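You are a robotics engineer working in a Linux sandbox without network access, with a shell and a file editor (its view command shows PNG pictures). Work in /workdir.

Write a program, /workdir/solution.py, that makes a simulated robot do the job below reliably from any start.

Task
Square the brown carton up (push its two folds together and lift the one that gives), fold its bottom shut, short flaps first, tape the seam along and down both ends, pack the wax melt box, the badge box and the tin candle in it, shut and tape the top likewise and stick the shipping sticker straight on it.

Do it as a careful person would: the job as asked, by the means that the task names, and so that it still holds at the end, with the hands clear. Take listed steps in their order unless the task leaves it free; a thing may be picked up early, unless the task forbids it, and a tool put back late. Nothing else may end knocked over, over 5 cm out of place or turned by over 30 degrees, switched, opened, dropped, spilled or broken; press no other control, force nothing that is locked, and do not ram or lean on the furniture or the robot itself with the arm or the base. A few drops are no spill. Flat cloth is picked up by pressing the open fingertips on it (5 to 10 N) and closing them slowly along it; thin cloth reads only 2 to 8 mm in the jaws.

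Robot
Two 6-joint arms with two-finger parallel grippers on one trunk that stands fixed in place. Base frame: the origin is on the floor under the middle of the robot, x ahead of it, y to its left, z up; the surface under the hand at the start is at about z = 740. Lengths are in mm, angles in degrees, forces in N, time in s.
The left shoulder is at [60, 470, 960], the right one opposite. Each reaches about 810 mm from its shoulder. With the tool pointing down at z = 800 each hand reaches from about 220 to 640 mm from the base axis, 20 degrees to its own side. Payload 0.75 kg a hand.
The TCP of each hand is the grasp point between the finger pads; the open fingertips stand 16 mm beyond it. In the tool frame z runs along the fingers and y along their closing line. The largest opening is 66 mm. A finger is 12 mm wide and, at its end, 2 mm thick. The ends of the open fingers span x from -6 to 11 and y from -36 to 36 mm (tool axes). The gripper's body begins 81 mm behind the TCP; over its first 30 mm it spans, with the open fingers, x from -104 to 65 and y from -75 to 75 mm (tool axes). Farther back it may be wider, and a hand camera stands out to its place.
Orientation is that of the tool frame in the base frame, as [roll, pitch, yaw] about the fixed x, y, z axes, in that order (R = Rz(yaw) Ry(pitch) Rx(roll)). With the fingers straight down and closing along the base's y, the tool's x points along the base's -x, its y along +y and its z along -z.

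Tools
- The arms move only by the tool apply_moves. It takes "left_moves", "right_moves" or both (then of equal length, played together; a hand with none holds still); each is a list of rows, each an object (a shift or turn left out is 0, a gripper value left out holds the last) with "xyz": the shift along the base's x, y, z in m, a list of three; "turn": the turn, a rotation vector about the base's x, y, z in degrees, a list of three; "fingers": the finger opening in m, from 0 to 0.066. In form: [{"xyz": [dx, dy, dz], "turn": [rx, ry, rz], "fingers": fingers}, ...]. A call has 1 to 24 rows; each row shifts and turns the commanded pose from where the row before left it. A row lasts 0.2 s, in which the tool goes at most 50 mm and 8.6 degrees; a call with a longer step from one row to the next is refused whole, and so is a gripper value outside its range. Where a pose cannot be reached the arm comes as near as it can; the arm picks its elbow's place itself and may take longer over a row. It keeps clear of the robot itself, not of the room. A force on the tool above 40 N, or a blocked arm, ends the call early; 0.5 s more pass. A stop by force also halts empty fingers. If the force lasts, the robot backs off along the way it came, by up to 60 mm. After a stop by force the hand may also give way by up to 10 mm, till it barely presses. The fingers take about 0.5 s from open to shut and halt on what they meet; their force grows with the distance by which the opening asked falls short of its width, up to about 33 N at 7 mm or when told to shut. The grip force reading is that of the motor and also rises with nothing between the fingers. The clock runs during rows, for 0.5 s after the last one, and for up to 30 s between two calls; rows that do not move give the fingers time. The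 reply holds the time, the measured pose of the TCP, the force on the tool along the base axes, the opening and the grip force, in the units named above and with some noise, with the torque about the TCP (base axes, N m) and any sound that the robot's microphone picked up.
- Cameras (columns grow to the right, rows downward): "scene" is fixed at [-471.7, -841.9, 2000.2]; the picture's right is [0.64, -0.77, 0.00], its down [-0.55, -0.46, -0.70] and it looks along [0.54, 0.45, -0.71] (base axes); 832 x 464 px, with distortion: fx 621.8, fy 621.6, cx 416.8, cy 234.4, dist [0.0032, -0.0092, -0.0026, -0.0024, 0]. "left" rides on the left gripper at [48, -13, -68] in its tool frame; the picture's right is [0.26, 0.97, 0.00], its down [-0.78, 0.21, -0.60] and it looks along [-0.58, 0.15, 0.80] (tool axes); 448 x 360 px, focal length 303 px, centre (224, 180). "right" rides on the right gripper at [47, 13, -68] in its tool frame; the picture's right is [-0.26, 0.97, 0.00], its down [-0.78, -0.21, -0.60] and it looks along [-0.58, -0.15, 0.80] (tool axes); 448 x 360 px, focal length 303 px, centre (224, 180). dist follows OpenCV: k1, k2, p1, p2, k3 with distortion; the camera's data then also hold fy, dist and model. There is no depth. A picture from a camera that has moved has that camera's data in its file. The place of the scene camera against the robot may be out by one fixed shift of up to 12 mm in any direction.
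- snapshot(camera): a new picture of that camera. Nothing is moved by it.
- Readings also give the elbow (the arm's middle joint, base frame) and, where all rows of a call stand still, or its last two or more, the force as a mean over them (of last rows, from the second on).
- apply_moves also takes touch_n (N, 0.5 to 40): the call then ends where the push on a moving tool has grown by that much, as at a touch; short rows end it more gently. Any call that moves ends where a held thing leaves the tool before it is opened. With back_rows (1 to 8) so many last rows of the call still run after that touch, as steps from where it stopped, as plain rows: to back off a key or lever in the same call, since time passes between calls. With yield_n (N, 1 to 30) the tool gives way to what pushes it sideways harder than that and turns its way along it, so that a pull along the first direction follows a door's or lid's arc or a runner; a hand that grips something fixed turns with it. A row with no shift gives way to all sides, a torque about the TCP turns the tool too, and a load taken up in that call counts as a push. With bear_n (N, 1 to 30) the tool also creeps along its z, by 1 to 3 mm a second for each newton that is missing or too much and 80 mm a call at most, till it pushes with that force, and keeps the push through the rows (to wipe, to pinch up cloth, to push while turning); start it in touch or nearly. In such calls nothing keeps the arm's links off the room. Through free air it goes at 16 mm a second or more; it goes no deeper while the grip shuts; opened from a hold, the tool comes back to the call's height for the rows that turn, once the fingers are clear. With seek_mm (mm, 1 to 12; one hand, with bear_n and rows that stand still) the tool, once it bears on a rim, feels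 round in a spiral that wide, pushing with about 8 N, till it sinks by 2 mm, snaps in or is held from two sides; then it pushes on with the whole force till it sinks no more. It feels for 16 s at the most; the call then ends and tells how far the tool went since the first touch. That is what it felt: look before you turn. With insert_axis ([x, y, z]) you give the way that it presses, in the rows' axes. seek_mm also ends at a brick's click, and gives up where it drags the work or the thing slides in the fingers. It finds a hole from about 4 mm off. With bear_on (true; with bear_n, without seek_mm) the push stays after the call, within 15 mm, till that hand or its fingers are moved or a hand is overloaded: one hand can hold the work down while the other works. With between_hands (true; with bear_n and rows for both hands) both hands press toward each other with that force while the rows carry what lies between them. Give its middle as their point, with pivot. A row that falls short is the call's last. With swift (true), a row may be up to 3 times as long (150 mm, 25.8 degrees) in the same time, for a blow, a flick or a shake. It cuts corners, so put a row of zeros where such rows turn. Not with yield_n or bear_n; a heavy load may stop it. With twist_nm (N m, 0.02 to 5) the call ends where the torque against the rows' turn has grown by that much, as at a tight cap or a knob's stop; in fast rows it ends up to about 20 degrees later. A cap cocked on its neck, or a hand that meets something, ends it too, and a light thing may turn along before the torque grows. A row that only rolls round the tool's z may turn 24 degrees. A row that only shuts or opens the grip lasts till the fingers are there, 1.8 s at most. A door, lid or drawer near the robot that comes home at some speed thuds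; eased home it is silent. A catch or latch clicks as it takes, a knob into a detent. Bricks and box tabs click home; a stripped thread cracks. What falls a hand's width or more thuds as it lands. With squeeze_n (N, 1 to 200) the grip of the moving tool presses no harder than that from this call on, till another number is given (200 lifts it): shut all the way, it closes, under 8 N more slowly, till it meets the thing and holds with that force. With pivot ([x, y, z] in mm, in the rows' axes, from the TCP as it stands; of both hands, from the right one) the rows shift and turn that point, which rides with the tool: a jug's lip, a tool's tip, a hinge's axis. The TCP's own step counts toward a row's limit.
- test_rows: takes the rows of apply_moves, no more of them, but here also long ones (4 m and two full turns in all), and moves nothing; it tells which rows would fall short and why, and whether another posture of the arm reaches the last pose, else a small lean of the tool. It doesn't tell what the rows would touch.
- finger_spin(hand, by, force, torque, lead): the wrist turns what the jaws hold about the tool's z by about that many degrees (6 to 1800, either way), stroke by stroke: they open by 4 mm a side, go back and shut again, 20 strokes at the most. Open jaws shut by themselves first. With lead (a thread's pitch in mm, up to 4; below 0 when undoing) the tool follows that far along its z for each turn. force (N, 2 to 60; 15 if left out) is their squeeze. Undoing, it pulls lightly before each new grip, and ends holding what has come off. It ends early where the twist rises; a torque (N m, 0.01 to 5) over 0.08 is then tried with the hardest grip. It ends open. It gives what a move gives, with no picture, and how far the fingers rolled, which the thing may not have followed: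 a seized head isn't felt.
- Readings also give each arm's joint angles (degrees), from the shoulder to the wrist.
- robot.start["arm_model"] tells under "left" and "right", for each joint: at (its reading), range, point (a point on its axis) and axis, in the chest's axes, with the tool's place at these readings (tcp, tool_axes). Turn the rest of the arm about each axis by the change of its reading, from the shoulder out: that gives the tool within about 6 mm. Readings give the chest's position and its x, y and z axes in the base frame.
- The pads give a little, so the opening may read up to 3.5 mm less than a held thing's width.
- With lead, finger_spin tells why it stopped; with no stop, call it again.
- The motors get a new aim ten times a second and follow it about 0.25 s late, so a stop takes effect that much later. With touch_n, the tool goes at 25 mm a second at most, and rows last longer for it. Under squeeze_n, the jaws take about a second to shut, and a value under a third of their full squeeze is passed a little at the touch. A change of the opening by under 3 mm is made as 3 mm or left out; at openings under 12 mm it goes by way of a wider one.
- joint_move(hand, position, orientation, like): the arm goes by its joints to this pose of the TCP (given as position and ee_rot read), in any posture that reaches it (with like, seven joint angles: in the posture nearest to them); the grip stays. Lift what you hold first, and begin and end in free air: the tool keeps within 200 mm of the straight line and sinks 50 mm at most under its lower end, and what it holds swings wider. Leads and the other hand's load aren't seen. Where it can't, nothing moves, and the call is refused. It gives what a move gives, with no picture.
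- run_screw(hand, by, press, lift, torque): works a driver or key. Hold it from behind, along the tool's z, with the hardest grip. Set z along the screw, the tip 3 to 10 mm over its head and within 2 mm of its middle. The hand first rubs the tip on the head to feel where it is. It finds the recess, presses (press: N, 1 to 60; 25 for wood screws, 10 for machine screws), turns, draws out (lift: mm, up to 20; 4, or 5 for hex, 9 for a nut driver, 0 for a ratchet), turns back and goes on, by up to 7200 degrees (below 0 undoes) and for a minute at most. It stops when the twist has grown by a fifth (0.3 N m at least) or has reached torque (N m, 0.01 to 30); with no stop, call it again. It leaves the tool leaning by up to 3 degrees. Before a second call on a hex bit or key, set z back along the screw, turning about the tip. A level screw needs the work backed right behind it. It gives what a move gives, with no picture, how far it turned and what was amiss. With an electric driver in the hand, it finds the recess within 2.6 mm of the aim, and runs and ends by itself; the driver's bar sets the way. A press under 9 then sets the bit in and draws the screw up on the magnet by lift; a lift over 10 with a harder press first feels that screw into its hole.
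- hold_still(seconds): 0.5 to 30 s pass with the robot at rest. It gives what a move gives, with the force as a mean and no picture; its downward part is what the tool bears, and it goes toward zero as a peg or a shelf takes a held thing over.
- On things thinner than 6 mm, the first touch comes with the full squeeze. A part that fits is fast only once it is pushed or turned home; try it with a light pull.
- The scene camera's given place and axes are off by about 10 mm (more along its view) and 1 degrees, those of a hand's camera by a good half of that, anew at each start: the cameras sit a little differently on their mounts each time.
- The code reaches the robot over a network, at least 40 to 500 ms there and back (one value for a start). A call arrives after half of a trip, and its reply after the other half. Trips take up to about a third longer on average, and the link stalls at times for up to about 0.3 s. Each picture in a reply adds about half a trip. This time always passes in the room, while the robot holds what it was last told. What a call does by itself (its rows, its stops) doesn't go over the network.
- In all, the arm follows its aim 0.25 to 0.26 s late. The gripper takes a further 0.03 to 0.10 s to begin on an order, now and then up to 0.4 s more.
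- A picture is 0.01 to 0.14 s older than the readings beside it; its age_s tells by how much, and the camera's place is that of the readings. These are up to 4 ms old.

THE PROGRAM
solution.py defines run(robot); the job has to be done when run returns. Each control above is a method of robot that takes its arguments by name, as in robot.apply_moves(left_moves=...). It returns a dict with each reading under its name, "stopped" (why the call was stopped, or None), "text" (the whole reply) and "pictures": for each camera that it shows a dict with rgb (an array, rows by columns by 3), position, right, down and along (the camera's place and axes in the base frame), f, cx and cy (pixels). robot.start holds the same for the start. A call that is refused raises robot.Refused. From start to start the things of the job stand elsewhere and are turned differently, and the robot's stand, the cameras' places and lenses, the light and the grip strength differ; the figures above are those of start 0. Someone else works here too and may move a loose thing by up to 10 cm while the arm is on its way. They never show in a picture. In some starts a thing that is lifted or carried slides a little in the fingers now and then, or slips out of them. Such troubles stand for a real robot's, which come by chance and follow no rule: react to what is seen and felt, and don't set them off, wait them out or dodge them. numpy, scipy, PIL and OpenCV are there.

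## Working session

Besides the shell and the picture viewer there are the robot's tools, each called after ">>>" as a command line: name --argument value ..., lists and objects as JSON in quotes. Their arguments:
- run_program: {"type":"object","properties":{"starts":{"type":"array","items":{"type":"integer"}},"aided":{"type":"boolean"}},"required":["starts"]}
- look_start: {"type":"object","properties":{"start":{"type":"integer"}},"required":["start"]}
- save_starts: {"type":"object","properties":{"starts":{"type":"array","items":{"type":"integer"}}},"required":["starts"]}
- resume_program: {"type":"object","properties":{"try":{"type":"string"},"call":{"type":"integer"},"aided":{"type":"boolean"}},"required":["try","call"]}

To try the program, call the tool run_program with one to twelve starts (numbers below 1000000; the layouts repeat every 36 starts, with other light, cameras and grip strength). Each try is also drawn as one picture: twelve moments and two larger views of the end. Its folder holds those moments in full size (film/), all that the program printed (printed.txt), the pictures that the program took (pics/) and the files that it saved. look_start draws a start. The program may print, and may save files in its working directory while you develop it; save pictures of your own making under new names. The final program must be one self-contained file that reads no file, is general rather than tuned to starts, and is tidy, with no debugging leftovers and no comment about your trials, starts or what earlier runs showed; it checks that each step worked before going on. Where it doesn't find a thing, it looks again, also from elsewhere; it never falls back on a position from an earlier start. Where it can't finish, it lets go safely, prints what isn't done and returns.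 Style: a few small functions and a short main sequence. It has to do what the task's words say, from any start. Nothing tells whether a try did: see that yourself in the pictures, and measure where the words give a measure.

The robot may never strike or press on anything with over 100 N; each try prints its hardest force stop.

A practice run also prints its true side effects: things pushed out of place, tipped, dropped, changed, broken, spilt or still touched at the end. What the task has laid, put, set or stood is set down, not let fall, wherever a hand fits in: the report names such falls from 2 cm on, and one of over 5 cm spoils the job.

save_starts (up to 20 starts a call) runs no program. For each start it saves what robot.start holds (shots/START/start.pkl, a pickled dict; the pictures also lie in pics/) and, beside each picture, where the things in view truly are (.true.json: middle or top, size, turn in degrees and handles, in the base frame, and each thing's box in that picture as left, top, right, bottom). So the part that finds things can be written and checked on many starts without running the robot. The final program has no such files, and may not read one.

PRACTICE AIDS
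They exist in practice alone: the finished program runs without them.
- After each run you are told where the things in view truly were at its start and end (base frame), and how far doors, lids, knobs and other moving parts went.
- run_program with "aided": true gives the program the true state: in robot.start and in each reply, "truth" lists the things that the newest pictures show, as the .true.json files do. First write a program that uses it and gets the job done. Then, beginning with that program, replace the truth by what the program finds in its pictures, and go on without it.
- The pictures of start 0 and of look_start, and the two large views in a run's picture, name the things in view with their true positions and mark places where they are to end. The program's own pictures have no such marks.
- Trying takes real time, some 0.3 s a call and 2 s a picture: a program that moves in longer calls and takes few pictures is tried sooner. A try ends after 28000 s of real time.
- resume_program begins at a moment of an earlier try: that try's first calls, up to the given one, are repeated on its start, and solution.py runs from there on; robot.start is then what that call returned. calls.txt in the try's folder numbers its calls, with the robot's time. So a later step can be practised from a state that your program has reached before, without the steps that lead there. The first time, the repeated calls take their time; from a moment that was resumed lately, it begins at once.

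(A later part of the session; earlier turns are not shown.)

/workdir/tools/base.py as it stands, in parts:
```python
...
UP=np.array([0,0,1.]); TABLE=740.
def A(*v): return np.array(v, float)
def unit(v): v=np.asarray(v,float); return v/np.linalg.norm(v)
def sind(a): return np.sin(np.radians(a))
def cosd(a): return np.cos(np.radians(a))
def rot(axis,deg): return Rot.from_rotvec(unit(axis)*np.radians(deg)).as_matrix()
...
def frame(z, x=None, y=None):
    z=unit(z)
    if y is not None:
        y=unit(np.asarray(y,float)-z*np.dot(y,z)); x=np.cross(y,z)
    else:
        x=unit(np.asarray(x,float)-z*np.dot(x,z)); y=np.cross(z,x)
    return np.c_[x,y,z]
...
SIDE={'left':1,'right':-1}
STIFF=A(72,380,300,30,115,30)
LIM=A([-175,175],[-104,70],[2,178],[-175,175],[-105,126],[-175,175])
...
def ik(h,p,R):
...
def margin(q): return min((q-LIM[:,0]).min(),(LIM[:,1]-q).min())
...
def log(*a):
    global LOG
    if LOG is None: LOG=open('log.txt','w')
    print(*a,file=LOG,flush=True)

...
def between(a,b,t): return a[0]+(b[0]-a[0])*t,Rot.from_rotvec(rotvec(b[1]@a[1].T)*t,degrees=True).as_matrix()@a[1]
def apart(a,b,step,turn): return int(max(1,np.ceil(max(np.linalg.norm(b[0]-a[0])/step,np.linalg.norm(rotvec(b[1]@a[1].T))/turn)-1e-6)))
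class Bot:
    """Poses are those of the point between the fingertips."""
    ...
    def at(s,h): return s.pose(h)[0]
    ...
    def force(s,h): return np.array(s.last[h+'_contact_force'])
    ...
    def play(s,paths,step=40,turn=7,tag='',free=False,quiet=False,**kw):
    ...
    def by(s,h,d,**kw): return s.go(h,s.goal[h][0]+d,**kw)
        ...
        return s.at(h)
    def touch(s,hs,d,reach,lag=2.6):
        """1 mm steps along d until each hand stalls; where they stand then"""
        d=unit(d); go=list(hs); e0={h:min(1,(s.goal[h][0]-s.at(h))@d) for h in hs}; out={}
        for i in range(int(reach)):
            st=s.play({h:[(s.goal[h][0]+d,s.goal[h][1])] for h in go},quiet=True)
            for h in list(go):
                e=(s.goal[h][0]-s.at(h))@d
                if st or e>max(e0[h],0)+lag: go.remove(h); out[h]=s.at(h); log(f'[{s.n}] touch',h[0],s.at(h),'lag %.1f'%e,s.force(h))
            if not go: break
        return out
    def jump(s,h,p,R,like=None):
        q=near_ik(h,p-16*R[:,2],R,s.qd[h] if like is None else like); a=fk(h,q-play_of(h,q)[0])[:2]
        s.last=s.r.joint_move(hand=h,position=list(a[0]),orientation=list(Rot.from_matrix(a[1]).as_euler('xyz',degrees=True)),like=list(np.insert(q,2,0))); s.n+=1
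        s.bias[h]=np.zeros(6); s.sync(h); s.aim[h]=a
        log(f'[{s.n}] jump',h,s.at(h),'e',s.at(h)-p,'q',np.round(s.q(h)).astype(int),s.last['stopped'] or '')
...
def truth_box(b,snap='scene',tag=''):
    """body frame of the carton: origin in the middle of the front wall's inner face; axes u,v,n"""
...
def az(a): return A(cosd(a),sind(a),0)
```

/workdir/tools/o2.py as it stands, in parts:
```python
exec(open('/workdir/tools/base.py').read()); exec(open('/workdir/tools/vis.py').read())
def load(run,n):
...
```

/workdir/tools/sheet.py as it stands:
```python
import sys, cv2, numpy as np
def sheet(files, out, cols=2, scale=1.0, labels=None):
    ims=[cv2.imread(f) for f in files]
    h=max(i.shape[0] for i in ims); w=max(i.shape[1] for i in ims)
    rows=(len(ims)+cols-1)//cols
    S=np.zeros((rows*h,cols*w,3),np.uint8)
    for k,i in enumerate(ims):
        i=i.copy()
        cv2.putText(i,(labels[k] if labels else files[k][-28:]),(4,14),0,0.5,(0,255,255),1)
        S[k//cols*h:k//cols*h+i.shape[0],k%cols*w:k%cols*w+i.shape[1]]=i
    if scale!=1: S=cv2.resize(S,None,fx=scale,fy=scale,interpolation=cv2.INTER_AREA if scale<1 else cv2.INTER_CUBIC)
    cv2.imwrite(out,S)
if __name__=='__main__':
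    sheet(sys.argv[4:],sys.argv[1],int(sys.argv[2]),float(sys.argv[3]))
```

>>> resume_program --try "025_start33" --call 50 --aided true

```text
start 33: the program ran to its end; ended at 67 s after 20 calls; force stops 0; side effects: none; picture: runs/032_start33/film.png
truly, at the start (base frame, mm): brown carton middle [469.0, -5.0, 742.0], turned -90.0 degrees; wax melt box middle [469.0, 180.0, 756.0], turned 0.0 degrees; brown carton inside top [424.0, -5.0, 818.0], turned -90.0 degrees; badge box middle [612.0, 133.0, 754.0], turned 179.0 degrees; tin candle middle [457.0, 272.0, 758.0], turned 40.0 degrees; shipping sticker middle [554.0, 290.0, 815.0], turned -90.0 degrees; brown carton front bottom flap middle [380.0, -5.0, 742.0], turned to 0.0 degrees (shut 90.0, open 0.0); brown carton back bottom flap middle [380.0, -155.0, 751.0], turned to 0.0 degrees (shut 90.0, open 0.0); brown carton left bottom flap middle [384.0, 25.0, 748.0], turned to 0.0 degrees (shut 90.0, open 0.0); label feeder middle [580.0, 290.0, 777.0], turned -90.0 degrees; brown carton right bottom flap middle [384.0, -185.0, 744.0], turned to -0.0 degrees (shut 90.0, open 0.0); brown carton left wall middle [469.0, 25.0, 748.0], turned to 2.0 degrees (shut 90.0, open 0.0); brown carton back wall middle [469.0, -155.0, 751.0], turned to 178.0 degrees (shut 90.0, open 0.0); brown carton right wall middle [469.0, -185.0, 744.0], turned to 2.0 degrees (shut 90.0, open 0.0); brown carton left top flap middle [554.0, 25.0, 748.0], turned to 0.0 degrees (shut 90.0, open 0.0); brown carton front top flap middle [558.0, -5.0, 742.0], turned to 0.0 degrees (shut 90.0, open 0.0)
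truly, at the end (base frame, mm): wax melt box middle [469.0, 180.0, 756.0], turned 0.0 degrees; brown carton inside top [388.0, -89.0, 819.0], turned -94.0 degrees; badge box middle [612.0, 133.0, 754.0], turned 179.0 degrees; tin candle middle [457.0, 272.0, 758.0], turned 40.0 degrees; shipping sticker middle [554.0, 290.0, 815.0], turned -90.0 degrees; brown carton back wall middle [422.0, -242.0, 751.0], turned to 178.0 degrees (shut 90.0, open 0.0); brown carton left wall middle [435.0, -62.0, 749.0], turned to 2.0 degrees (shut 90.0, open 0.0); brown carton back bottom flap middle [334.0, -235.0, 751.0], turned to 0.0 degrees (shut 90.0, open 0.0); brown carton left bottom flap middle [350.0, -56.0, 749.0], turned to 0.0 degrees (shut 90.0, open 0.0); brown carton left top flap middle [520.0, -68.0, 749.0], turned to 0.0 degrees (shut 90.0, open 0.0); brown carton back top flap middle [511.0, -248.0, 751.0], turned to 0.0 degrees (shut 90.0, open 0.0); brown carton front bottom flap middle [344.0, -86.0, 742.0], turned to 0.0 degrees (shut 90.0, open 0.0); brown carton front top flap middle [522.0, -98.0, 742.0], turned to 0.0 degrees (shut 90.0, open 0.0); label feeder middle [580.0, 290.0, 777.0], turned -90.0 degrees; leaflet middle [848.0, -80.0, 873.0], turned -90.0 degrees
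truly, parts that move: brown carton front bottom flap turns from 90 (shut) to 0 (open) degrees: 0 at the start, 0 to 0 on the way, 0 at the end; brown carton back bottom flap turns from 90 (shut) to 0 (open) degrees: 0 at the start, 0 to 0 on the way, 0 at the end; brown carton left bottom flap turns from 90 (shut) to 0 (open) degrees: 0 at the start, 0 to 0 on the way, 0 at the end; brown carton right bottom flap turns from 90 (shut) to 0 (open) degrees: -0 at the start, -0 to -0 on the way, 0 at the end; brown carton left wall turns from 90 (shut) to 0 (open) degrees: 2 at the start, 2 to 2 on the way, 2 at the end; brown carton back wall turns from 90 (shut) to 0 (open) degrees: 178 at the start, 178 to 178 on the way, 178 at the end; brown carton right wall turns from 90 (shut) to 0 (open) degrees: 2 at the start, 2 to 2 on the way, 2 at the end; brown carton left top flap turns from 90 (shut) to 0 (open) degrees: 0 at the start, 0 to 0 on the way, 0 at the end
```

```bash
cd /workdir; tools/lg | grep -v snap | sed 's/ op .*//; s/np.float64//g' | cut -c1-110
```

```text
[1] r [382.7 -420.5 909.9] e [2.7 -0.5 9.9] F [4 1 0]
 box o [444.5 -65.9 743.7] c [432.8 -139.9 746.5] u az -99.0 uz 0.00 vz 0.00 th 2.0
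[14] touch r [403.7 -333.3 743.4] lag 2.8 [-1.3 -0.4 0.8]
[16] touch l [463.4 50.6 741.3] lag 3.5 [-6.4 7.5 10.3]
[17] seat l [456.7 37.1 741.6] e [-4.4 -1.7 -1.4] F [-3 6 3]
[17] seat r [403.6 -318. 751.7] e [-0.9 0.7 1.3] F [-3 -3 1]
 e {'left': (-1.634685444029647), 'right': (1.7776925995093542)}
[18] seat l [457.3 37.4 742.7] e [-3.8 -1.4 -1.9] F [-3 4 1]
[18] seat r [404.3 -318.6 750.4] e [-0.2 0.1 1.7] F [-3 -2 1]
 e {'left': (-0.5088101646591854), 'right': (0.4776925995093997)}
[19] push7 l [434.2 13. 746.1] e [-23.2 -24.4 3.4] F [4 -2 -2]
[19] push7 r [400.7 -307.1 754.1] e [-3.5 11.5 3.8] F [0 1 -1]
 box o [432.8 -92.2 744.3] c [427.7 -167. 746.7] u az -93.9 uz -0.00 vz -0.00 th 2.0
```

```bash
cd /workdir; python3 - <<'E'
s=open('tools/base.py').read()
a=s.index("    def touch("); e=s.index("    def jump(s")
s=s[:a]+'''    def touch(s,hs,d,reach,step=1):
        """small steps along d until each hand stalls under a growing force; where they stand then"""
        d=unit(d); seen={h:[(s.at(h)@d,-s.force(h)@d)] for h in hs}; out={}
        for i in range(int(reach/step)):
            go=[h for h in hs if h not in out]
            if not go: break
            st=s.play({h:[(s.goal[h][0]+d*step,s.goal[h][1])] for h in go},quiet=True)
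            for h in go:
                seen[h].append((s.at(h)@d,-s.force(h)@d)); x,f=np.array(seen[h]).T
                rise=f[-1]-np.median(f[:-2]) if i>1 else 0
                if st or rise>14 or rise>5.5 and x[-1]-x[-3]<.6*step:
                    out[h]=s.at(h); log(f'[{s.n}] touch',h[0],s.at(h),np.diff(x)[-6:],f[-6:])
        return out
'''+s[e:]
open('tools/base.py','w').write(s)
E
cat tools/base.py tools/e22.py > solution.py
```

```text
(no output)
```

>>> resume_program --try "025_start33" --call 50 --aided true

```text
start 33: the program ran to its end; ended at 130 s after 63 calls; force stops 0; side effects: none; picture: runs/033_start33/film.png
truly, at the start (base frame, mm): brown carton middle [469.0, -5.0, 742.0], turned -90.0 degrees; wax melt box middle [469.0, 180.0, 756.0], turned 0.0 degrees; brown carton inside top [424.0, -5.0, 818.0], turned -90.0 degrees; badge box middle [612.0, 133.0, 754.0], turned 179.0 degrees; tin candle middle [457.0, 272.0, 758.0], turned 40.0 degrees; shipping sticker middle [554.0, 290.0, 815.0], turned -90.0 degrees; brown carton front bottom flap middle [380.0, -5.0, 742.0], turned to 0.0 degrees (shut 90.0, open 0.0); brown carton back bottom flap middle [380.0, -155.0, 751.0], turned to 0.0 degrees (shut 90.0, open 0.0); brown carton left bottom flap middle [384.0, 25.0, 748.0], turned to 0.0 degrees (shut 90.0, open 0.0); label feeder middle [580.0, 290.0, 777.0], turned -90.0 degrees; brown carton right bottom flap middle [384.0, -185.0, 744.0], turned to -0.0 degrees (shut 90.0, open 0.0); brown carton left wall middle [469.0, 25.0, 748.0], turned to 2.0 degrees (shut 90.0, open 0.0); brown carton back wall middle [469.0, -155.0, 751.0], turned to 178.0 degrees (shut 90.0, open 0.0); brown carton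 right wall middle [469.0, -185.0, 744.0], turned to 2.0 degrees (shut 90.0, open 0.0); brown carton left top flap middle [554.0, 25.0, 748.0], turned to 0.0 degrees (shut 90.0, open 0.0); brown carton front top flap middle [558.0, -5.0, 742.0], turned to 0.0 degrees (shut 90.0, open 0.0)
truly, at the end (base frame, mm): wax melt box middle [469.0, 180.0, 756.0], turned 0.0 degrees; badge box middle [612.0, 133.0, 754.0], turned 179.0 degrees; tin candle middle [457.0, 272.0, 758.0], turned 40.0 degrees; shipping sticker middle [554.0, 290.0, 815.0], turned -90.0 degrees; brown carton back wall middle [435.0, -126.0, 888.0], turned to 107.7 degrees (shut 90.0, open 0.0); brown carton right wall middle [423.0, -210.0, 815.0], turned to 72.3 degrees (shut 90.0, open 0.0); brown carton back top flap middle [523.0, -140.0, 888.0], turned to 0.0 degrees (shut 90.0, open 0.0); brown carton back bottom flap middle [348.0, -113.0, 888.0], turned to 0.0 degrees (shut 90.0, open 0.0); brown carton right top flap middle [507.0, -222.0, 814.0], turned to -0.0 degrees (shut 90.0, open 0.0); brown carton right bottom flap middle [339.0, -197.0, 814.0], turned to -0.0 degrees (shut 90.0, open 0.0); brown carton left top flap middle [539.0, -11.0, 816.0], turned to -0.0 degrees (shut 90.0, open 0.0); brown carton left bottom flap middle [371.0, 14.0, 816.0], turned to 0.0 degrees (shut 90.0, open 0.0); label feeder middle [580.0, 290.0, 777.0], turned -90.0 degrees; brown carton front top flap middle [530.0, -95.0, 742.0], turned to 0.2 degrees (shut 90.0, open 0.0); brown carton front bottom flap middle [354.0, -68.0, 742.0], turned to 0.4 degrees (shut 90.0, open 0.0); leaflet middle [848.0, -80.0, 873.0], turned -90.0 degrees
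truly, parts that move: brown carton front bottom flap turns from 90 (shut) to 0 (open) degrees: 0 at the start, 0 to 0.4 on the way, 0.4 at the end; brown carton back bottom flap turns from 90 (shut) to 0 (open) degrees: 0 at the start, 0 to 0 on the way, 0 at the end; brown carton left bottom flap turns from 90 (shut) to 0 (open) degrees: 0 at the start, 0 to 0 on the way, 0 at the end; brown carton right bottom flap turns from 90 (shut) to 0 (open) degrees: -0 at the start, -0 to -0 on the way, -0 at the end; brown carton left wall turns from 90 (shut) to 0 (open) degrees: 2 at the start, 2 to 78.3 on the way, 78.3 at the end; brown carton back wall turns from 90 (shut) to 0 (open) degrees: 178 at the start, 50.3 to 178 on the way, 107.7 at the end; brown carton right wall turns from 90 (shut) to 0 (open) degrees: 2 at the start, 2 to 129.7 on the way, 72.3 at the end; brown carton left top flap turns from 90 (shut) to 0 (open) degrees: 0 at the start, 0 to 0 on the way, -0 at the end
```

```bash
cd /workdir; tools/lg | grep -v snap | sed 's/ op .*//; s/np.float64//g' | cut -c1-110
```

```text
[1] r [383. -419.8 910.2] e [3. 0.2 10.2] F [3 1 0]
 box o [444.5 -65.9 743.7] c [432.8 -139.9 746.5] u az -99.0 uz 0.00 vz 0.00 th 2.0
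[15] touch l [463.6 49.4 741.5] [0.5 1.3 0. 0. 0.1 -0.3] [1.8 2.3 2.5 5.1 5.8 7.2]
[19] touch r [402.8 -333.8 739.1] [0.1 1.5 0.8 1.1 0.5 0.1] [1.5 0.9 1.5 1.7 5.2 10.4]
[20] seat l [459.9 39.2 741.5] e [-1.2 0.4 -1.7] F [-3 5 2]
[20] seat r [403.5 -318. 747.6] e [-1. 0.8 1.5] F [-3 -2 1]
 e {'left': (-1.93421256034937), 'right': (2.038556073181443)}
[21] seat l [458.8 38. 744.8] e [-2.3 -0.8 -0.3] F [-5 7 2]
[21] seat r [404. -319.2 745.6] e [-0.5 -0.5 1.5] F [-4 -4 4]
 e {'left': (1.4050293884994103), 'right': (-0.03539599616692257)}
[22] seat l [457.3 36.8 744.1] e [-3.8 -2. 0.4] F [-3 6 3]
[22] seat r [402.4 -320. 745.5] e [-2.1 -1.2 1.4] F [-2 -3 0]
 e {'left': (0.6920917291090332), 'right': (-0.06144392681846611)}
[23] seat l [458.8 37.4 742.3] e [-2.3 -1.4 -0.7] F [-2 5 0]
[23] seat r [405.4 -320.5 746. ] e [0.9 -1.7 1.9] F [-2 -4 1]
 e {'left': (-1.1207594667048584), 'right': (0.4515800385073625)}
[24] push7 l [460.7 36.3 741.5] e [1.9 -1.1 -0.8] F [1 8 4]
[24] push7 r [404.5 -320.2 748.6] e [-0.9 0.3 2.5] F [-1 -7 -2]
[25] push11 l [460.7 36. 741.6] e [1.9 -1.4 -0.7] F [4 12 4]
[25] push11 r [405.4 -320.4 749. ] e [0. 0. 3.] F [-1 -12 -1]
[26] push15 l [460.4 35.6 741.5] e [1.6 -1.8 -0.8] F [2 16 6]
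[26] push15 r [406.3 -320.7 749.4] e [0.9 -0.3 3.4] F [-3 -16 -3]
[27] push19 l [459.9 35.5 741.6] e [1.1 -1.9 -0.7] F [4 16 1]
[27] push19 r [407.2 -320.5 750. ] e [1.8 -0. 4. ] F [-3 -19 -2]
 box o [444.5 -67.4 743.7] c [434.3 -141.6 748.3] u az -97.8 uz -0.00 vz 0.00 th 3.5
[29] th6 r [410.8 -320.7 762.1] e [3.5 -1. 1.6] F [-1 -2 0]
[29] th6 l [459.3 36.2 741.8] e [-0.6 0.7 0.2] F [-1 1 3]
 stopped in row 3 (left hand): the arm was blocked; the commanded pose is now the measured one
[30] th10 r [410.1 -320.9 768.7] e [2.6 -2.5 -2.2] F [0 -1 -1]
[30] th10 l [461.2 35.3 742.3] e [1.3 -0.2 0.7] F [0 2 -1]
 stopped in row 6 (left hand): the arm was blocked; the commanded pose is now the measured one
 box o [446.4 -68. 748.6] c [436.5 -141.8 757.7] u az -97.6 uz 0.04 vz 0.01 th 4.8
[32] th16 r [410.9 -317. 785.4] e [2.8 -2.2 -0.8] F [-3 -20 1]
[32] th16 l [458.9 33.5 743.1] e [-1. -2. 1.4] F [0 22 -1]
[33] th24 r [412.7 -309.5 807.6] e [3.6 -0.9 1.4] F [-2 -16 3]
[33] th24 l [459. 33.1 743.4] e [-0.9 -2.4 1.8] F [1 18 -1]
[34] th32 r [413.5 -297.9 827.6] e [2.9 1.3 2.6] F [0 -12 3]
[34] th32 l [459.5 33.3 743.4] e [-0.4 -2.2 1.8] F [-1 14 -2]
 box o [444.7 -71.3 744.8] c [436.8 -131.8 788.5] u az -97.5 uz -0.01 vz -0.00 th 36.2
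[36] th40 r [414.8 -284.1 844.8] e [2.2 2.8 2.8] F [-1 -10 5]
[36] th40 l [459.2 33.2 743.4] e [-0.6 -2.3 1.8] F [2 10 0]
[37] th50 r [415.5 -265.2 862. ] e [0. 3.1 1.6] F [-1 -7 4]
[37] th50 l [458.1 32.5 743. ] e [-1.8 -3. 1.4] F [0 10 -1]
[38] th60 r [418.5 -244.7 875. ] e [-0.4 2.1 -0. ] F [-1 -6 4]
[38] th60 l [457.7 32.4 743. ] e [-2.2 -3.1 1.4] F [-2 9 -1]
 box o [442. -72.8 745.1] c [437.5 -106. 812.2] u az -97.9 uz -0.02 vz -0.00 th 64.5
[40] th68 r [420.8 -224.7 883.9] e [-1.1 3.2 0.2] F [-4 -6 11]
[40] th68 l [457. 31.7 743.1] e [-2.9 -3.8 1.5] F [1 7 -1]
[41] th76 r [423.8 -210.5 887.6] e [-1.3 -2.3 -1.9] F [-6 -9 12]
[41] th76 l [458.3 33.1 742.8] e [-1.6 -2.4 1.1] F [1 5 -2]
 box o [442.7 -73.1 744.8] c [440.6 -89.1 818.1] u az -98.1 uz -0.01 vz -0.00 th 78.3
[43] l [466. 66. 742.5] e [1.4 0.9 -4.1] F [4 -2 -2]
[44] l [473.2 124.5 883.4] e [-0.8 0.1 -3.1] F [1 0 -1]
[45] th84 r [427.3 -187. 891.3] e [-0.9 0.8 -1. ] F [-3 -3 11]
 box o [442.7 -72. 743.5] c [442.1 -76.9 818.4] u az -97.7 uz -0.00 vz -0.00 th 86.4
[47] th92 r [430.3 -165.6 891.7] e [-1.2 1.7 -0.7] F [-2 -2 10]
 box o [442.7 -72.2 743.7] c [443.6 -66.2 818.4] u az -97.8 uz -0.00 vz -0.00 th 94.8
[49] th100 r [433.2 -144.7 889. ] e [-1.5 2.4 -0.8] F [-2 0 10]
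 box o [443.1 -71.9 743.9] c [445.4 -55.5 817. ] u az -97.9 uz -0.00 vz 0.00 th 102.9
[51] th108 r [434.6 -123.5 883.1] e [-3.2 3.9 -1.4] F [-1 0 10]
[52] th116 r [436.8 -104.1 874.2] e [-4. 4.6 -2.4] F [-2 1 8]
[53] th124 r [439.3 -90.4 859.5] e [-4.2 0.9 -6.6] F [-2 0 3]
 box o [442. -81.1 743.5] c [449.2 -33.8 801.3] u az -98.5 uz -0.00 vz -0.00 th 129.7
[55] th112 r [434.6 -114.9 875.5] e [-4.5 4.4 -2.1] F [3 4 3]
[56] th100 r [429.8 -142.7 886.6] e [-4.7 5.2 1. ] F [3 3 5]
 box o [442.1 -81.8 743.6] c [445.5 -60.3 815.3] u az -98.7 uz 0.00 vz -0.00 th 106.7
[58] th92 r [427. -161.3 890.2] e [-4.5 6.1 1.5] F [2 3 6]
 box o [442.4 -81.9 743.3] c [444.2 -69.5 817.3] u az -98.8 uz 0.00 vz 0.00 th 99.4
[60] r [427.1 -187.1 916.2] e [-1.2 0.1 -2.6] F [3 2 0]
 box o [442. -81.3 743.6] c [439. -101.5 815.8] u az -98.6 uz 0.00 vz -0.00 th 74.2
 box o [442.1 -81.2 743.6] c [438.6 -103.9 815.1] u az -98.5 uz -0.00 vz 0.00 th 72.3
```

```bash
cd /workdir
python3 - <<'E'
s=open('tools/base.py').read()
s+='''
def trace(h,poses,q=None):
    """smallest joint margin along the poses, and the joint path, for the better wrist branch"""
    out=[]
    for q0 in (ik(h,poses[0][0]-16*poses[0][1][:,2],poses[0][1]) if q is None else [q]):
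        Q=[q0]
        for a,c in zip(poses,poses[1:]):
            n=apart(a,c,30,10)
            for k in range(1,n+1):
                p,R=between(a,c,k/n); S=ik(h,p-16*R[:,2],R)
                if not S: Q.append(LIM[:,1]+99); break
                S=[Q[-1]+(x-Q[-1]+180)%360-180 for x in S]; Q.append(min(S,key=lambda x:np.abs(x-Q[-1]).sum()))
        out.append((min(margin(x) for x in Q),np.array(Q)))
    return max(out,key=lambda x:x[0]) if out else (-999,None)
'''
open('tools/base.py','w').write(s)
E
cat > /tmp/t.py <<'E'
import sys; sys.path.insert(0,'/workdir/tools')
from base import *
def carry(h,c0,a0,c1,a1,sx,phi,al0,al1,ph0=0):
    out=[]; s=SIDE[h]
    for t in np.linspace(0,1,10):
        u=az(a0+(a1-a0)*t); M=rot(u,-(ph0+phi*t))@np.c_[u,np.cross(UP,u),UP]; al=al0+(al1-al0)*t
        out.append((c0+(c1-c0)*t+60*UP*np.sin(np.pi*t)-s*108*u,frame(s*u*cosd(al)+M[:,1]*sind(al),x=sx*M[:,1])))
    return out
for h in SIDE:
  for sx in(1,-1):
    m,Q=trace(h,carry(h,A(440,-100,825),-98,A(340,-110,866),-60,sx,90,25,25)); print(h,sx,round(m),Q[0],Q[-1])
for h in SIDE:
  for sx in(1,-1):
   for ph in (180,-180):
    m,Q=trace(h,carry(h,A(340,-110,866),-70,A(340,-110,810),-70,sx,ph,20,-20,90)); print(h,sx,ph,round(m),Q[0],Q[-1])
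E
python3 /tmp/t.py; tail -3 runs/033*/calls.txt
```

```text
left 1 16 [ 37.7  53.7  98.  -38.8 -67.3 -72.7] [ 68.   24.3 122.6  13.6 -32.5  -8.1]
left -1 3 [ 37.7  53.7  98.  -38.8 -67.3 107.3] [ 68.   24.3 122.6  13.6 -32.5 171.9]
right 1 15 [ 18.3  46.1 133.4 -38.7 -89.6 -89.7] [  12.7   36.5   97.5 -119.6  -84.3   43.7]
right -1 24 [ 18.3  46.1 133.4 141.3  89.6 -89.7] [12.7 36.5 97.5 60.4 84.3 43.7]
left 1 180 -6 [  58.9   26.7  123.8  164.1   41.3 -171.7] [ 58.9  36.9 122.  166.2  49.4   5.2]
left 1 -180 0 [ 58.9  26.7 123.8 -15.9 -41.3   8.3] [  58.9   36.9  122.   -13.8  -49.4 -174.8]
left -1 180 3 [  58.9   26.7  123.8  -15.9  -41.3 -171.7] [ 58.9  36.9 122.  -13.8 -49.4   5.2]
left -1 -180 -6 [ 58.9  26.7 123.8 164.1  41.3   8.3] [  58.9   36.9  122.   166.2   49.4 -174.8]
right 1 180 28 [  10.    32.7  110.5   70.    79.9 -143.2] [ 10.   41.6 108.8  71.4  77.5  29.9]
right 1 -180 8 [  10.    32.7  110.5 -110.   -79.9   36.8] [  10.    41.6  108.8 -108.6  -77.5 -150.1]
right -1 180 8 [  10.    32.7  110.5 -110.   -79.9 -143.2] [  10.    41.6  108.8 -108.6  -77.5   29.9]
right -1 -180 25 [ 10.   32.7 110.5  70.   79.9  36.8] [  10.    41.6  108.8   71.4   77.5 -150.1]
111 109.4 s snapshot
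112 130.0 s hold_still
113 130.0 s snapshot
```

```bash
cd /workdir; cat > tools/e23.py <<'E'
def run(robot):
    b=Bot(robot)
    B=truth_box(b); u,v=B['R'][:,0],B['R'][:,1]; c0=B['c'].copy(); c0[2]=826; a0=np.degrees(np.arctan2(u[1],u[0]))
    def hands(c,a,phi,al=25,back=0,F=0,f=60):
        u=az(a); M=rot(u,-phi)@np.c_[u,np.cross(UP,u),UP]
        return {h:(c-s*(108.5+back)*u,frame(s*u*cosd(al)+M[:,1]*sind(al),x=M[:,1]),f,s*F*u) for h,s in SIDE.items()}
    c1=A(350,-110,866); a1=-62
    path=[hands(c0+(c1-c0)*t+A(0,0,55*np.sin(np.pi*min(t*1.5,.5+.5*max(0,t-.6)/.4*.85))),a0+(a1-a0)*t,90*np.clip((t-.15)/.7,0,1),F=7) for t in np.linspace(0,1,15)]
    for h in SIDE:
        m,Q=trace(h,[p[h][:2] for p in path]); log(h,m,Q[0])
        p,R=hands(c0,a0,0,back=50)[h][:2]; b.by(h,A(0,0,60),f=60); b.jump(h,p+110*UP,R,like=Q[0])
    one=lambda H:{h:[H[h]] for h in H}
    b.play(one(hands(c0,a0,0,back=35)),free=True); truth_box(b)
    b.play(one(hands(c0,a0,0,back=0)),step=8,tag='in'); truth_box(b)
    b.play(one(hands(c0,a0,0,F=7)),step=8,tag='squeeze'); truth_box(b)
    for i in (1,5,10):
        b.play({h:[p[h] for p in path[i:i+5 if i>1 else 5]] for h in SIDE},step=15,turn=6,tag='carry'); truth_box(b)
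    b.play(one(hands(c1,a1,90,F=7)),step=4,tag='down'); truth_box(b)
    b.play(one(hands(c1,a1,90,back=30)),step=8,tag='out'); truth_box(b)
E
cat tools/base.py tools/e23.py > solution.py
```

```text
(no output)
```

>>> resume_program --try "033_start33" --call 112 --aided true

```text
start 33: the program ran to its end; ended at 154 s after 21 calls; force stops 0; side effects: none; picture: runs/034_start33/film.png
truly, at the start (base frame, mm): brown carton middle [469.0, -5.0, 742.0], turned -90.0 degrees; wax melt box middle [469.0, 180.0, 756.0], turned 0.0 degrees; brown carton inside top [424.0, -5.0, 818.0], turned -90.0 degrees; badge box middle [612.0, 133.0, 754.0], turned 179.0 degrees; tin candle middle [457.0, 272.0, 758.0], turned 40.0 degrees; shipping sticker middle [554.0, 290.0, 815.0], turned -90.0 degrees; brown carton front bottom flap middle [380.0, -5.0, 742.0], turned to 0.0 degrees (shut 90.0, open 0.0); brown carton back bottom flap middle [380.0, -155.0, 751.0], turned to 0.0 degrees (shut 90.0, open 0.0); brown carton left bottom flap middle [384.0, 25.0, 748.0], turned to 0.0 degrees (shut 90.0, open 0.0); label feeder middle [580.0, 290.0, 777.0], turned -90.0 degrees; brown carton right bottom flap middle [384.0, -185.0, 744.0], turned to -0.0 degrees (shut 90.0, open 0.0); brown carton left wall middle [469.0, 25.0, 748.0], turned to 2.0 degrees (shut 90.0, open 0.0); brown carton back wall middle [469.0, -155.0, 751.0], turned to 178.0 degrees (shut 90.0, open 0.0); brown carton right wall middle [469.0, -185.0, 744.0], turned to 2.0 degrees (shut 90.0, open 0.0); brown carton left top flap middle [554.0, 25.0, 748.0], turned to 0.0 degrees (shut 90.0, open 0.0); brown carton front top flap middle [558.0, -5.0, 742.0], turned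 to 0.0 degrees (shut 90.0, open 0.0)
truly, at the end (base frame, mm): wax melt box middle [467.0, 166.0, 766.0], turned -12.0 degrees; badge box middle [612.0, 133.0, 754.0], turned 179.0 degrees; tin candle middle [457.0, 272.0, 758.0], turned 40.0 degrees; shipping sticker middle [554.0, 290.0, 815.0], turned -90.0 degrees; brown carton left wall middle [308.0, 21.0, 812.0], turned to 63.3 degrees (shut 90.0, open 0.0); brown carton left bottom flap middle [231.0, -17.0, 812.0], turned to 0.0 degrees (shut 90.0, open 0.0); brown carton right wall middle [402.0, -171.0, 810.0], turned to 63.3 degrees (shut 90.0, open 0.0); brown carton left top flap middle [384.0, 58.0, 812.0], turned to 0.0 degrees (shut 90.0, open 0.0); brown carton right bottom flap middle [326.0, -208.0, 810.0], turned to 0.0 degrees (shut 90.0, open 0.0); brown carton right top flap middle [478.0, -133.0, 810.0], turned to -0.0 degrees (shut 90.0, open 0.0); brown carton back wall middle [370.0, -105.0, 880.0], turned to 116.7 degrees (shut 90.0, open 0.0); brown carton front bottom flap middle [260.0, -84.0, 742.0], turned to 0.8 degrees (shut 90.0, open 0.0); brown carton back bottom flap middle [290.0, -145.0, 879.0], turned to 0.1 degrees (shut 90.0, open 0.0); brown carton back top flap middle [449.0, -66.0, 879.0], turned to 0.1 degrees (shut 90.0, open 0.0); label feeder middle [580.0, 290.0, 777.0], turned -90.0 degrees; leaflet middle [848.0, -80.0, 873.0], turned -90.0 degrees
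truly, parts that move: brown carton front bottom flap turns from 90 (shut) to 0 (open) degrees: 0 at the start, 0 to 0.9 on the way, 0.8 at the end; brown carton back bottom flap turns from 90 (shut) to 0 (open) degrees: 0 at the start, 0 to 0.1 on the way, 0.1 at the end; brown carton left bottom flap turns from 90 (shut) to 0 (open) degrees: 0 at the start, 0 to 0 on the way, 0 at the end; brown carton right bottom flap turns from 90 (shut) to 0 (open) degrees: -0 at the start, -0 to -0 on the way, 0 at the end; brown carton left wall turns from 90 (shut) to 0 (open) degrees: 2 at the start, 2 to 129.7 on the way, 63.3 at the end; brown carton back wall turns from 90 (shut) to 0 (open) degrees: 178 at the start, 50.3 to 178 on the way, 116.7 at the end; brown carton right wall turns from 90 (shut) to 0 (open) degrees: 2 at the start, 2 to 129.7 on the way, 63.3 at the end; brown carton left top flap turns from 90 (shut) to 0 (open) degrees: 0 at the start, 0 to 0 on the way, 0 at the end
```

```bash
cd /workdir; tools/lg | grep -v snap | sed 's/np.float64//g' | cut -c1-120;  python3 tools/show.py - 3 520 scene
```

```text
 box o [442.1 -81.2 743.6] c [438.6 -103.9 815.1] u az -98.5 uz -0.00 vz 0.00 th 72.3
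left 16.20653325241983 [37.9 53.8 97.4 -39.2 -66.9 -72.3]
[2] l [474.8 125.5 953.1] e [-0.6 1.4 1. ] F [0 0 -1] op 59.6 q [29 29 71 28 71 13]
[3] jump left [463.4 51. 945.4] e [1.5 -1.9 9.4] q [32 33 108 -48 -63 -63] 
right 14.846120872820634 [17.9 45.8 134.4 -38.7 -90.2 -90.1]
[4] r [424.7 -188.7 979. ] e [-1. -0.5 1. ] F [0 -1 -2] op 60.5 q [27 9 96 26 61 26]
[5] jump right [417.4 -259.2 940.2] e [2.1 1.5 4.2] q [7 18 144 -50 -79 -77] 
[6] l [456.2 34. 830.9] e [-3.5 -4. 4.9] F [0 0 -1] op 59.6 q [34 52 101 -43 -71 -73]
[6] r [419.4 -245.5 825.8] e [1.8 0.4 -0.2] F [-1 -1 1] op 60.5 q [11 46 137 -46 -92 -92]
 box o [442.1 -81.2 743.6] c [438.6 -103.9 815.1] u az -98.5 uz -0.00 vz 0.00 th 72.3
[8] in l [463.8 12.4 821.4] e [9.2 8.9 -4.6] F [-2 4 2] op 59.3 q [37 54 97 -39 -66 -72]
[8] in r [424.4 -213.8 824. ] e [1.8 -2.6 -2. ] F [-2 -2 2] op 60.5 q [17 46 134 -39 -90 -90]
 box o [445.1 -87.3 743.5] c [442.6 -102.9 816.8] u az -99.4 uz 0.00 vz -0.00 th 77.8
[10] squeeze l [456.3 4.3 821.8] e [1.7 0.8 -4.2] F [-1 9 3] op 59.6 q [38 54 97 -40 -66 -72]
[10] squeeze r [419.5 -207.7 823.6] e [-3.1 3.5 -2.4] F [-2 -6 1] op 60.5 q [18 46 134 -39 -90 -90]
 box o [437.1 -103. 743.4] c [437. -104.1 818.4] u az -99.1 uz 0.00 vz -0.00 th 89.1
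[12] carry l [411.7 3.8 884.9] e [2.1 1. -6.2] F [2 4 -4] op 59.3 q [47 35 114 -22 -52 -62]
[12] carry r [412.3 -210.4 890.1] e [-4.8 3.7 -0.9] F [0 -6 -3] op 60.3 q [12 26 135 -60 -73 -58]
 box o [390.6 -106.3 814.3] c [411.9 -106.6 886.2] u az -89.4 uz 0.03 vz -0.28 th 88.2
[14] carry l [350.6 -6.5 907.1] e [-3. -3.5 1. ] F [1 -1 -1] op 59.6 q [56 21 118 -16 -28 -18]
[14] carry r [399.7 -203.9 904.3] e [-10. 8.7 -1.9] F [-2 -2 0] op 60.5 q [11 22 117 -101 -70 15]
 box o [361.8 -68.7 762.4] c [369.5 -88. 834.5] u az -68.2 uz 0.18 vz 0.00 th 63.5
[16] carry l [302.5 -16. 880.2] e [3.5 -1.8 1.4] F [0 1 2] op 59.6 q [64 23 121 4 -29 -2]
[16] carry r [390. -195.2 878.5] e [-10.9 10.6 -0.3] F [-2 -2 1] op 60.5 q [14 35 98 -119 -85 46]
 box o [351.9 -60.6 766.9] c [365.2 -81.5 837.7] u az -61.5 uz 0.21 vz -0.03 th 58.7
[18] down l [303.1 -14.9 866.5] e [4.1 -0.7 0.5] F [0 1 2] op 59.6 q [64 25 122 5 -32 -2]
[18] down r [390.5 -195.1 866.4] e [-10.4 10.7 0.4] F [-2 -2 1] op 60.5 q [14 36 98 -119 -84 44]
 box o [350.6 -60.2 763.7] c [363.3 -84.5 833.6] u az -62.4 uz 0.19 vz -0.00 th 57.4
[20] out l [287.7 13.8 864.6] e [2.8 1.5 -1.4] F [1 -2 -1] op 59.6 q [65 21 129 4 -35 -2]
[20] out r [412.3 -234.8 865.1] e [-2.8 -2.5 -0.9] F [-3 -1 1] op 60.5 q [8 38 95 -122 -87 44]
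 box o [340.1 -44.6 744.1] c [354.9 -75. 811.1] u az -63.8 uz -0.00 vz 0.00 th 63.3
```

View /workdir/view/a.png

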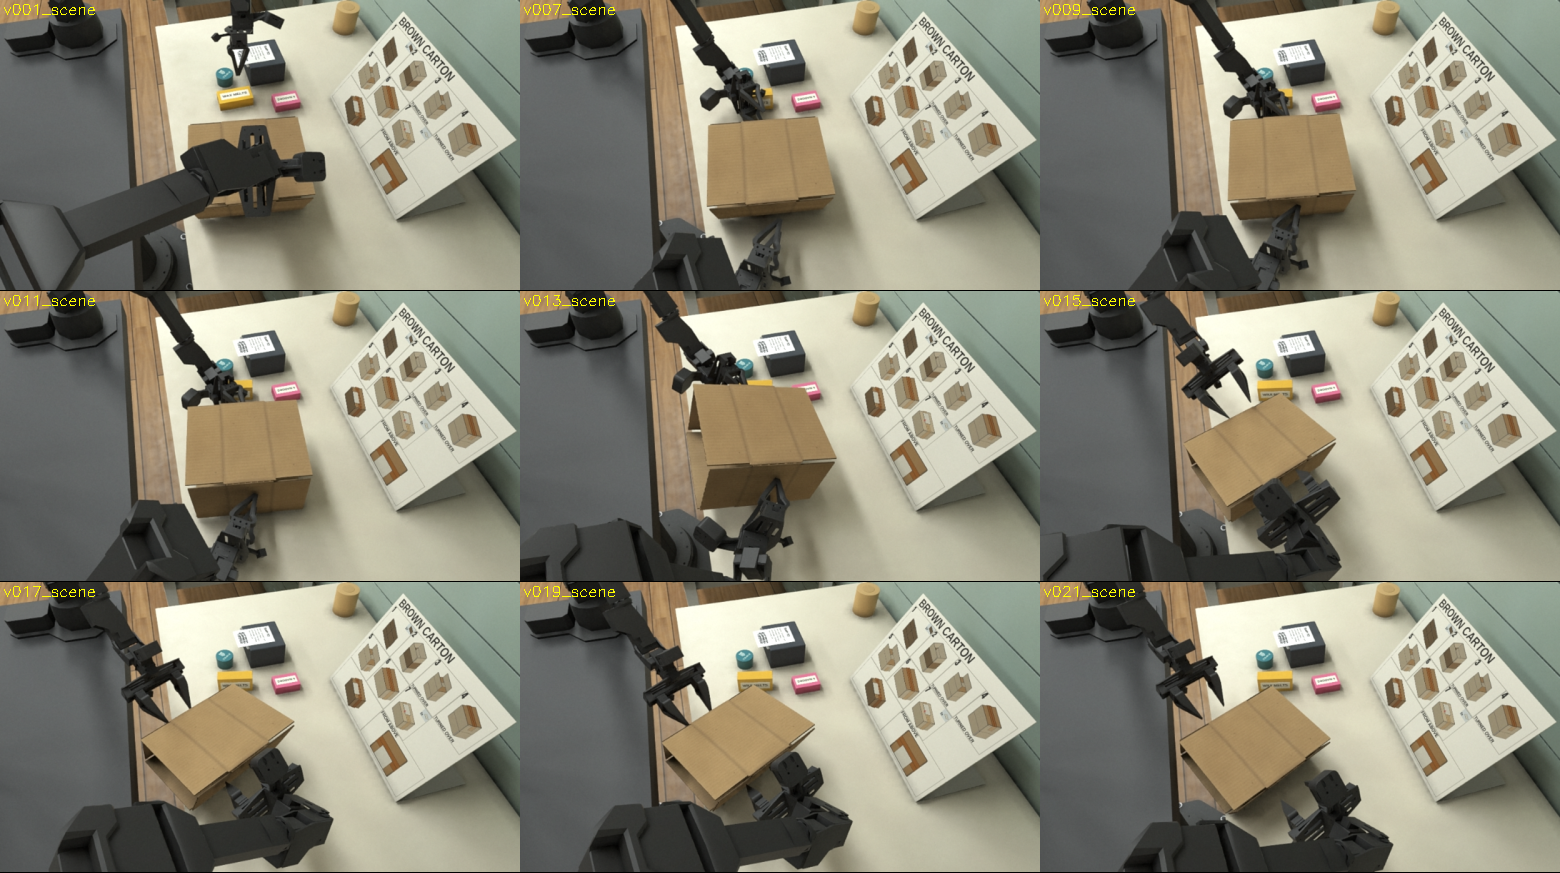

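```bash
cd /workdir; python3 - <<'E'
s=open('tools/e23.py').read()
s=s.replace("F=7","F=11").replace("c0[2]=826","c0[2]=830")
s=s.replace("""    for i in (1,5,10):
        b.play({h:[p[h] for p in path[i:i+5 if i>1 else 5]] for h in SIDE},step=15,turn=6,tag='carry'); truth_box(b)""","""    for i in range(1,15,2):
        b.play({h:[p[h] for p in path[i:i+2]] for h in SIDE},step=15,turn=6,tag='carry'); truth_box(b)""")
s=s.replace("back=35","back=20").replace("back=50","back=30")
open('tools/e23.py','w').write(s)
E
cat tools/base.py tools/e23.py > solution.py
```

```text
(no output)
```

>>> resume_program --try "033_start33" --call 112 --aided true

```text
start 33: the program ran to its end; ended at 156 s after 29 calls; force stops 0; side effects: order carton front bottom is still touched; order carton right bottom is still touched; picture: runs/035_start33/film.png
truly, at the start (base frame, mm): brown carton middle [469.0, -5.0, 742.0], turned -90.0 degrees; wax melt box middle [469.0, 180.0, 756.0], turned 0.0 degrees; brown carton inside top [424.0, -5.0, 818.0], turned -90.0 degrees; badge box middle [612.0, 133.0, 754.0], turned 179.0 degrees; tin candle middle [457.0, 272.0, 758.0], turned 40.0 degrees; shipping sticker middle [554.0, 290.0, 815.0], turned -90.0 degrees; brown carton front bottom flap middle [380.0, -5.0, 742.0], turned to 0.0 degrees (shut 90.0, open 0.0); brown carton back bottom flap middle [380.0, -155.0, 751.0], turned to 0.0 degrees (shut 90.0, open 0.0); brown carton left bottom flap middle [384.0, 25.0, 748.0], turned to 0.0 degrees (shut 90.0, open 0.0); label feeder middle [580.0, 290.0, 777.0], turned -90.0 degrees; brown carton right bottom flap middle [384.0, -185.0, 744.0], turned to -0.0 degrees (shut 90.0, open 0.0);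 brown carton left wall middle [469.0, 25.0, 748.0], turned to 2.0 degrees (shut 90.0, open 0.0); brown carton back wall middle [469.0, -155.0, 751.0], turned to 178.0 degrees (shut 90.0, open 0.0); brown carton right wall middle [469.0, -185.0, 744.0], turned to 2.0 degrees (shut 90.0, open 0.0); brown carton left top flap middle [554.0, 25.0, 748.0], turned to 0.0 degrees (shut 90.0, open 0.0); brown carton front top flap middle [558.0, -5.0, 742.0], turned to 0.0 degrees (shut 90.0, open 0.0)
truly, at the end (base frame, mm): brown carton middle [285.0, -82.0, 798.0], turned -37.0 degrees; wax melt box middle [469.0, 180.0, 756.0], turned 0.0 degrees; badge box middle [612.0, 133.0, 754.0], turned 179.0 degrees; tin candle middle [457.0, 272.0, 758.0], turned 40.0 degrees; shipping sticker middle [554.0, 290.0, 815.0], turned -90.0 degrees; brown carton left top flap middle [302.0, 31.0, 839.0], turned to -0.0 degrees (shut 90.0, open 0.0); brown carton right bottom flap middle [380.0, -230.0, 853.0], turned to 0.1 degrees (shut 90.0, open 0.0); brown carton left wall middle [258.0, -36.0, 866.0], turned to 52.1 degrees (shut 90.0, open 0.0); brown carton right wall middle [425.0, -163.0, 826.0], turned to 52.1 degrees (shut 90.0, open 0.0); brown carton back bottom flap middle [351.0, -187.0, 923.0], turned to 0.0 degrees (shut 90.0, open 0.0); brown carton front top flap middle [332.0, -12.0, 770.0], turned to 2.4 degrees (shut 90.0, open 0.0); brown carton back wall middle [398.0, -117.0, 895.0], turned to 127.9 degrees (shut 90.0, open 0.0); brown carton left bottom flap middle [214.0, -103.0, 894.0], turned to -0.0 degrees (shut 90.0, open 0.0); brown carton right top flap middle [469.0, -95.0, 799.0], turned to -0.0 degrees (shut 90.0, open 0.0); brown carton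 back top flap middle [444.0, -47.0, 866.0], turned to 0.0 degrees (shut 90.0, open 0.0); brown carton front bottom flap middle [239.0, -152.0, 826.0], turned to 0.4 degrees (shut 90.0, open 0.0)
truly, parts that move: brown carton front bottom flap turns from 90 (shut) to 0 (open) degrees: 0 at the start, 0 to 0.4 on the way, 0.4 at the end; brown carton back bottom flap turns from 90 (shut) to 0 (open) degrees: 0 at the start, 0 to 0 on the way, 0 at the end; brown carton left bottom flap turns from 90 (shut) to 0 (open) degrees: 0 at the start, 0 to 0 on the way, -0 at the end; brown carton right bottom flap turns from 90 (shut) to 0 (open) degrees: -0 at the start, -0 to 0.1 on the way, 0.1 at the end; brown carton left wall turns from 90 (shut) to 0 (open) degrees: 2 at the start, 2 to 89.8 on the way, 52.1 at the end; brown carton back wall turns from 90 (shut) to 0 (open) degrees: 178 at the start, 90.2 to 178 on the way, 127.9 at the end; brown carton right wall turns from 90 (shut) to 0 (open) degrees: 2 at the start, 2 to 89.8 on the way, 52.1 at the end; brown carton left top flap turns from 90 (shut) to 0 (open) degrees: 0 at the start, 0 to 0.3 on the way, -0 at the end
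```

```bash
cd /workdir; tools/lg | grep -v snap | sed 's/np.float64//g; s/ op [0-9.]*//' | cut -c1-120 | tail -n +12
```

```text
[8] in r [424.4 -215.9 827.1] e [1.8 -4.7 -2.9] F [-2 -3 2] q [17 45 135 -38 -90 -90]
 box o [446.6 -87.7 743.6] c [443.9 -103.6 816.8] u az -99.7 uz -0.00 vz 0.00 th 77.6
[10] squeeze l [457.1 3.8 830. ] e [2.4 0.3 0. ] F [3 12 4] q [38 53 97 -40 -66 -72]
[10] squeeze r [417.8 -207.1 826.5] e [-4.9 4.1 -3.5] F [-4 -13 2] q [18 45 135 -39 -89 -89]
 box o [437.5 -104. 743.6] c [437.5 -104.5 818.6] u az -100.1 uz -0.00 vz -0.00 th 89.8
[12] carry l [431.6 4.7 866. ] e [-0.6 1.1 -3.4] F [3 9 -5] q [42 45 107 -30 -65 -76]
[12] carry r [415.5 -209.1 869.5] e [-4.3 4. 0.1] F [0 -10 -4] q [15 36 136 -48 -85 -84]
 box o [424.3 -104.5 783.4] c [423.8 -105.4 858.3] u az -93.9 uz 0.03 vz 0.01 th 87.3
[14] carry l [409.6 2.7 891.6] e [-0.1 -0.1 -2.3] F [1 8 -4] q [47 34 114 -22 -52 -63]
[14] carry r [411.4 -211.3 893.4] e [-5.6 2.7 -0.5] F [0 -11 -2] q [12 25 136 -60 -72 -58]
 box o [387.3 -107.5 814. ] c [409.2 -107.7 885.7] u az -89.0 uz 0.04 vz -0.29 th 87.5
[16] carry l [386.6 0.5 898.8] e [-0.6 -0.7 -1.6] F [0 10 -4] q [51 28 117 -17 -41 -47]
[16] carry r [409.5 -211.9 899.7] e [-4.6 2.2 -0.7] F [1 -10 -2] q [10 21 130 -77 -66 -28]
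 box o [353.1 -113.1 834.3] c [395.9 -109.1 895.8] u az -83.0 uz 0.04 vz -0.57 th 87.1
[18] carry l [350.1 -15.1 911.9] e [-14.7 -13.7 6.3] F [2 -2 -2] q [56 23 118 -15 -32 -29]
[18] carry r [394.3 -195.9 905.6] e [-17. 17.4 0. ] F [-2 -2 0] q [12 21 122 -93 -67 1]
 box o [283.6 -122.9 829. ] c [329. -122.2 888.7] u az -45.1 uz 0.22 vz -0.52 th 54.2
[20] carry l [332.1 -15.2 914.4] e [-10.4 -10.3 7.6] F [1 -1 -2] q [58 20 118 -17 -26 -7]
[20] carry r [391.1 -192.5 908.4] e [-17. 19.2 1.7] F [-2 -2 -1] q [13 24 112 -107 -74 27]
 box o [282.8 -105.3 824.3] c [330.5 -108.1 882.2] u az -45.2 uz 0.17 vz -0.52 th 53.1
[22] carry l [317.2 -17. 904.8] e [-3.5 -7.9 8. ] F [0 1 2] q [59 20 119 -17 -27 13]
[22] carry r [388.1 -188.4 898. ] e [-16.6 20.7 1.2] F [-2 -2 1] q [14 31 102 -115 -82 47]
 box o [281. -103. 825.7] c [329.2 -106.3 883. ] u az -45.5 uz 0.18 vz -0.53 th 52.3
[24] carry l [303.7 -17.9 887.8] e [4.7 -3.7 9. ] F [1 1 3] q [64 22 121 5 -30 -3]
[24] carry r [382.7 -184.5 881. ] e [-18.3 21.3 2.2] F [-3 -2 0] q [15 35 98 -118 -85 46]
 box o [287.5 -88.7 818.2] c [341.9 -94.6 869.4] u az -37.1 uz 0.12 vz -0.52 th 45.5
[26] down l [301.8 -18.9 873.2] e [2.8 -4.7 7.2] F [0 2 3] q [65 25 121 5 -32 -3]
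[26] down r [384.3 -184.1 868.5] e [-16.6 21.7 2.5] F [-2 -3 -2] q [15 37 98 -118 -84 45]
 box o [289.2 -81.1 812. ] c [348.8 -89.5 856.7] u az -32.4 uz 0.06 vz -0.52 th 39.9
[28] out l [283.6 9.9 866.6] e [-1.4 -2.4 0.6] F [1 -3 -2] q [65 22 129 5 -35 -2]
[28] out r [411.8 -232.7 864.5] e [-3.2 -0.4 -1.5] F [-2 0 0] q [8 38 95 -121 -87 43]
 box o [285.6 -81.6 799.3] c [341.3 -99.4 846.2] u az -37.0 uz -0.18 vz -0.32 th 52.1
```

```bash
cd /workdir; python3 tools/show.py - 2 780 17 19; cat runs/035*/printed.txt | head
```

```text
(no output)
```

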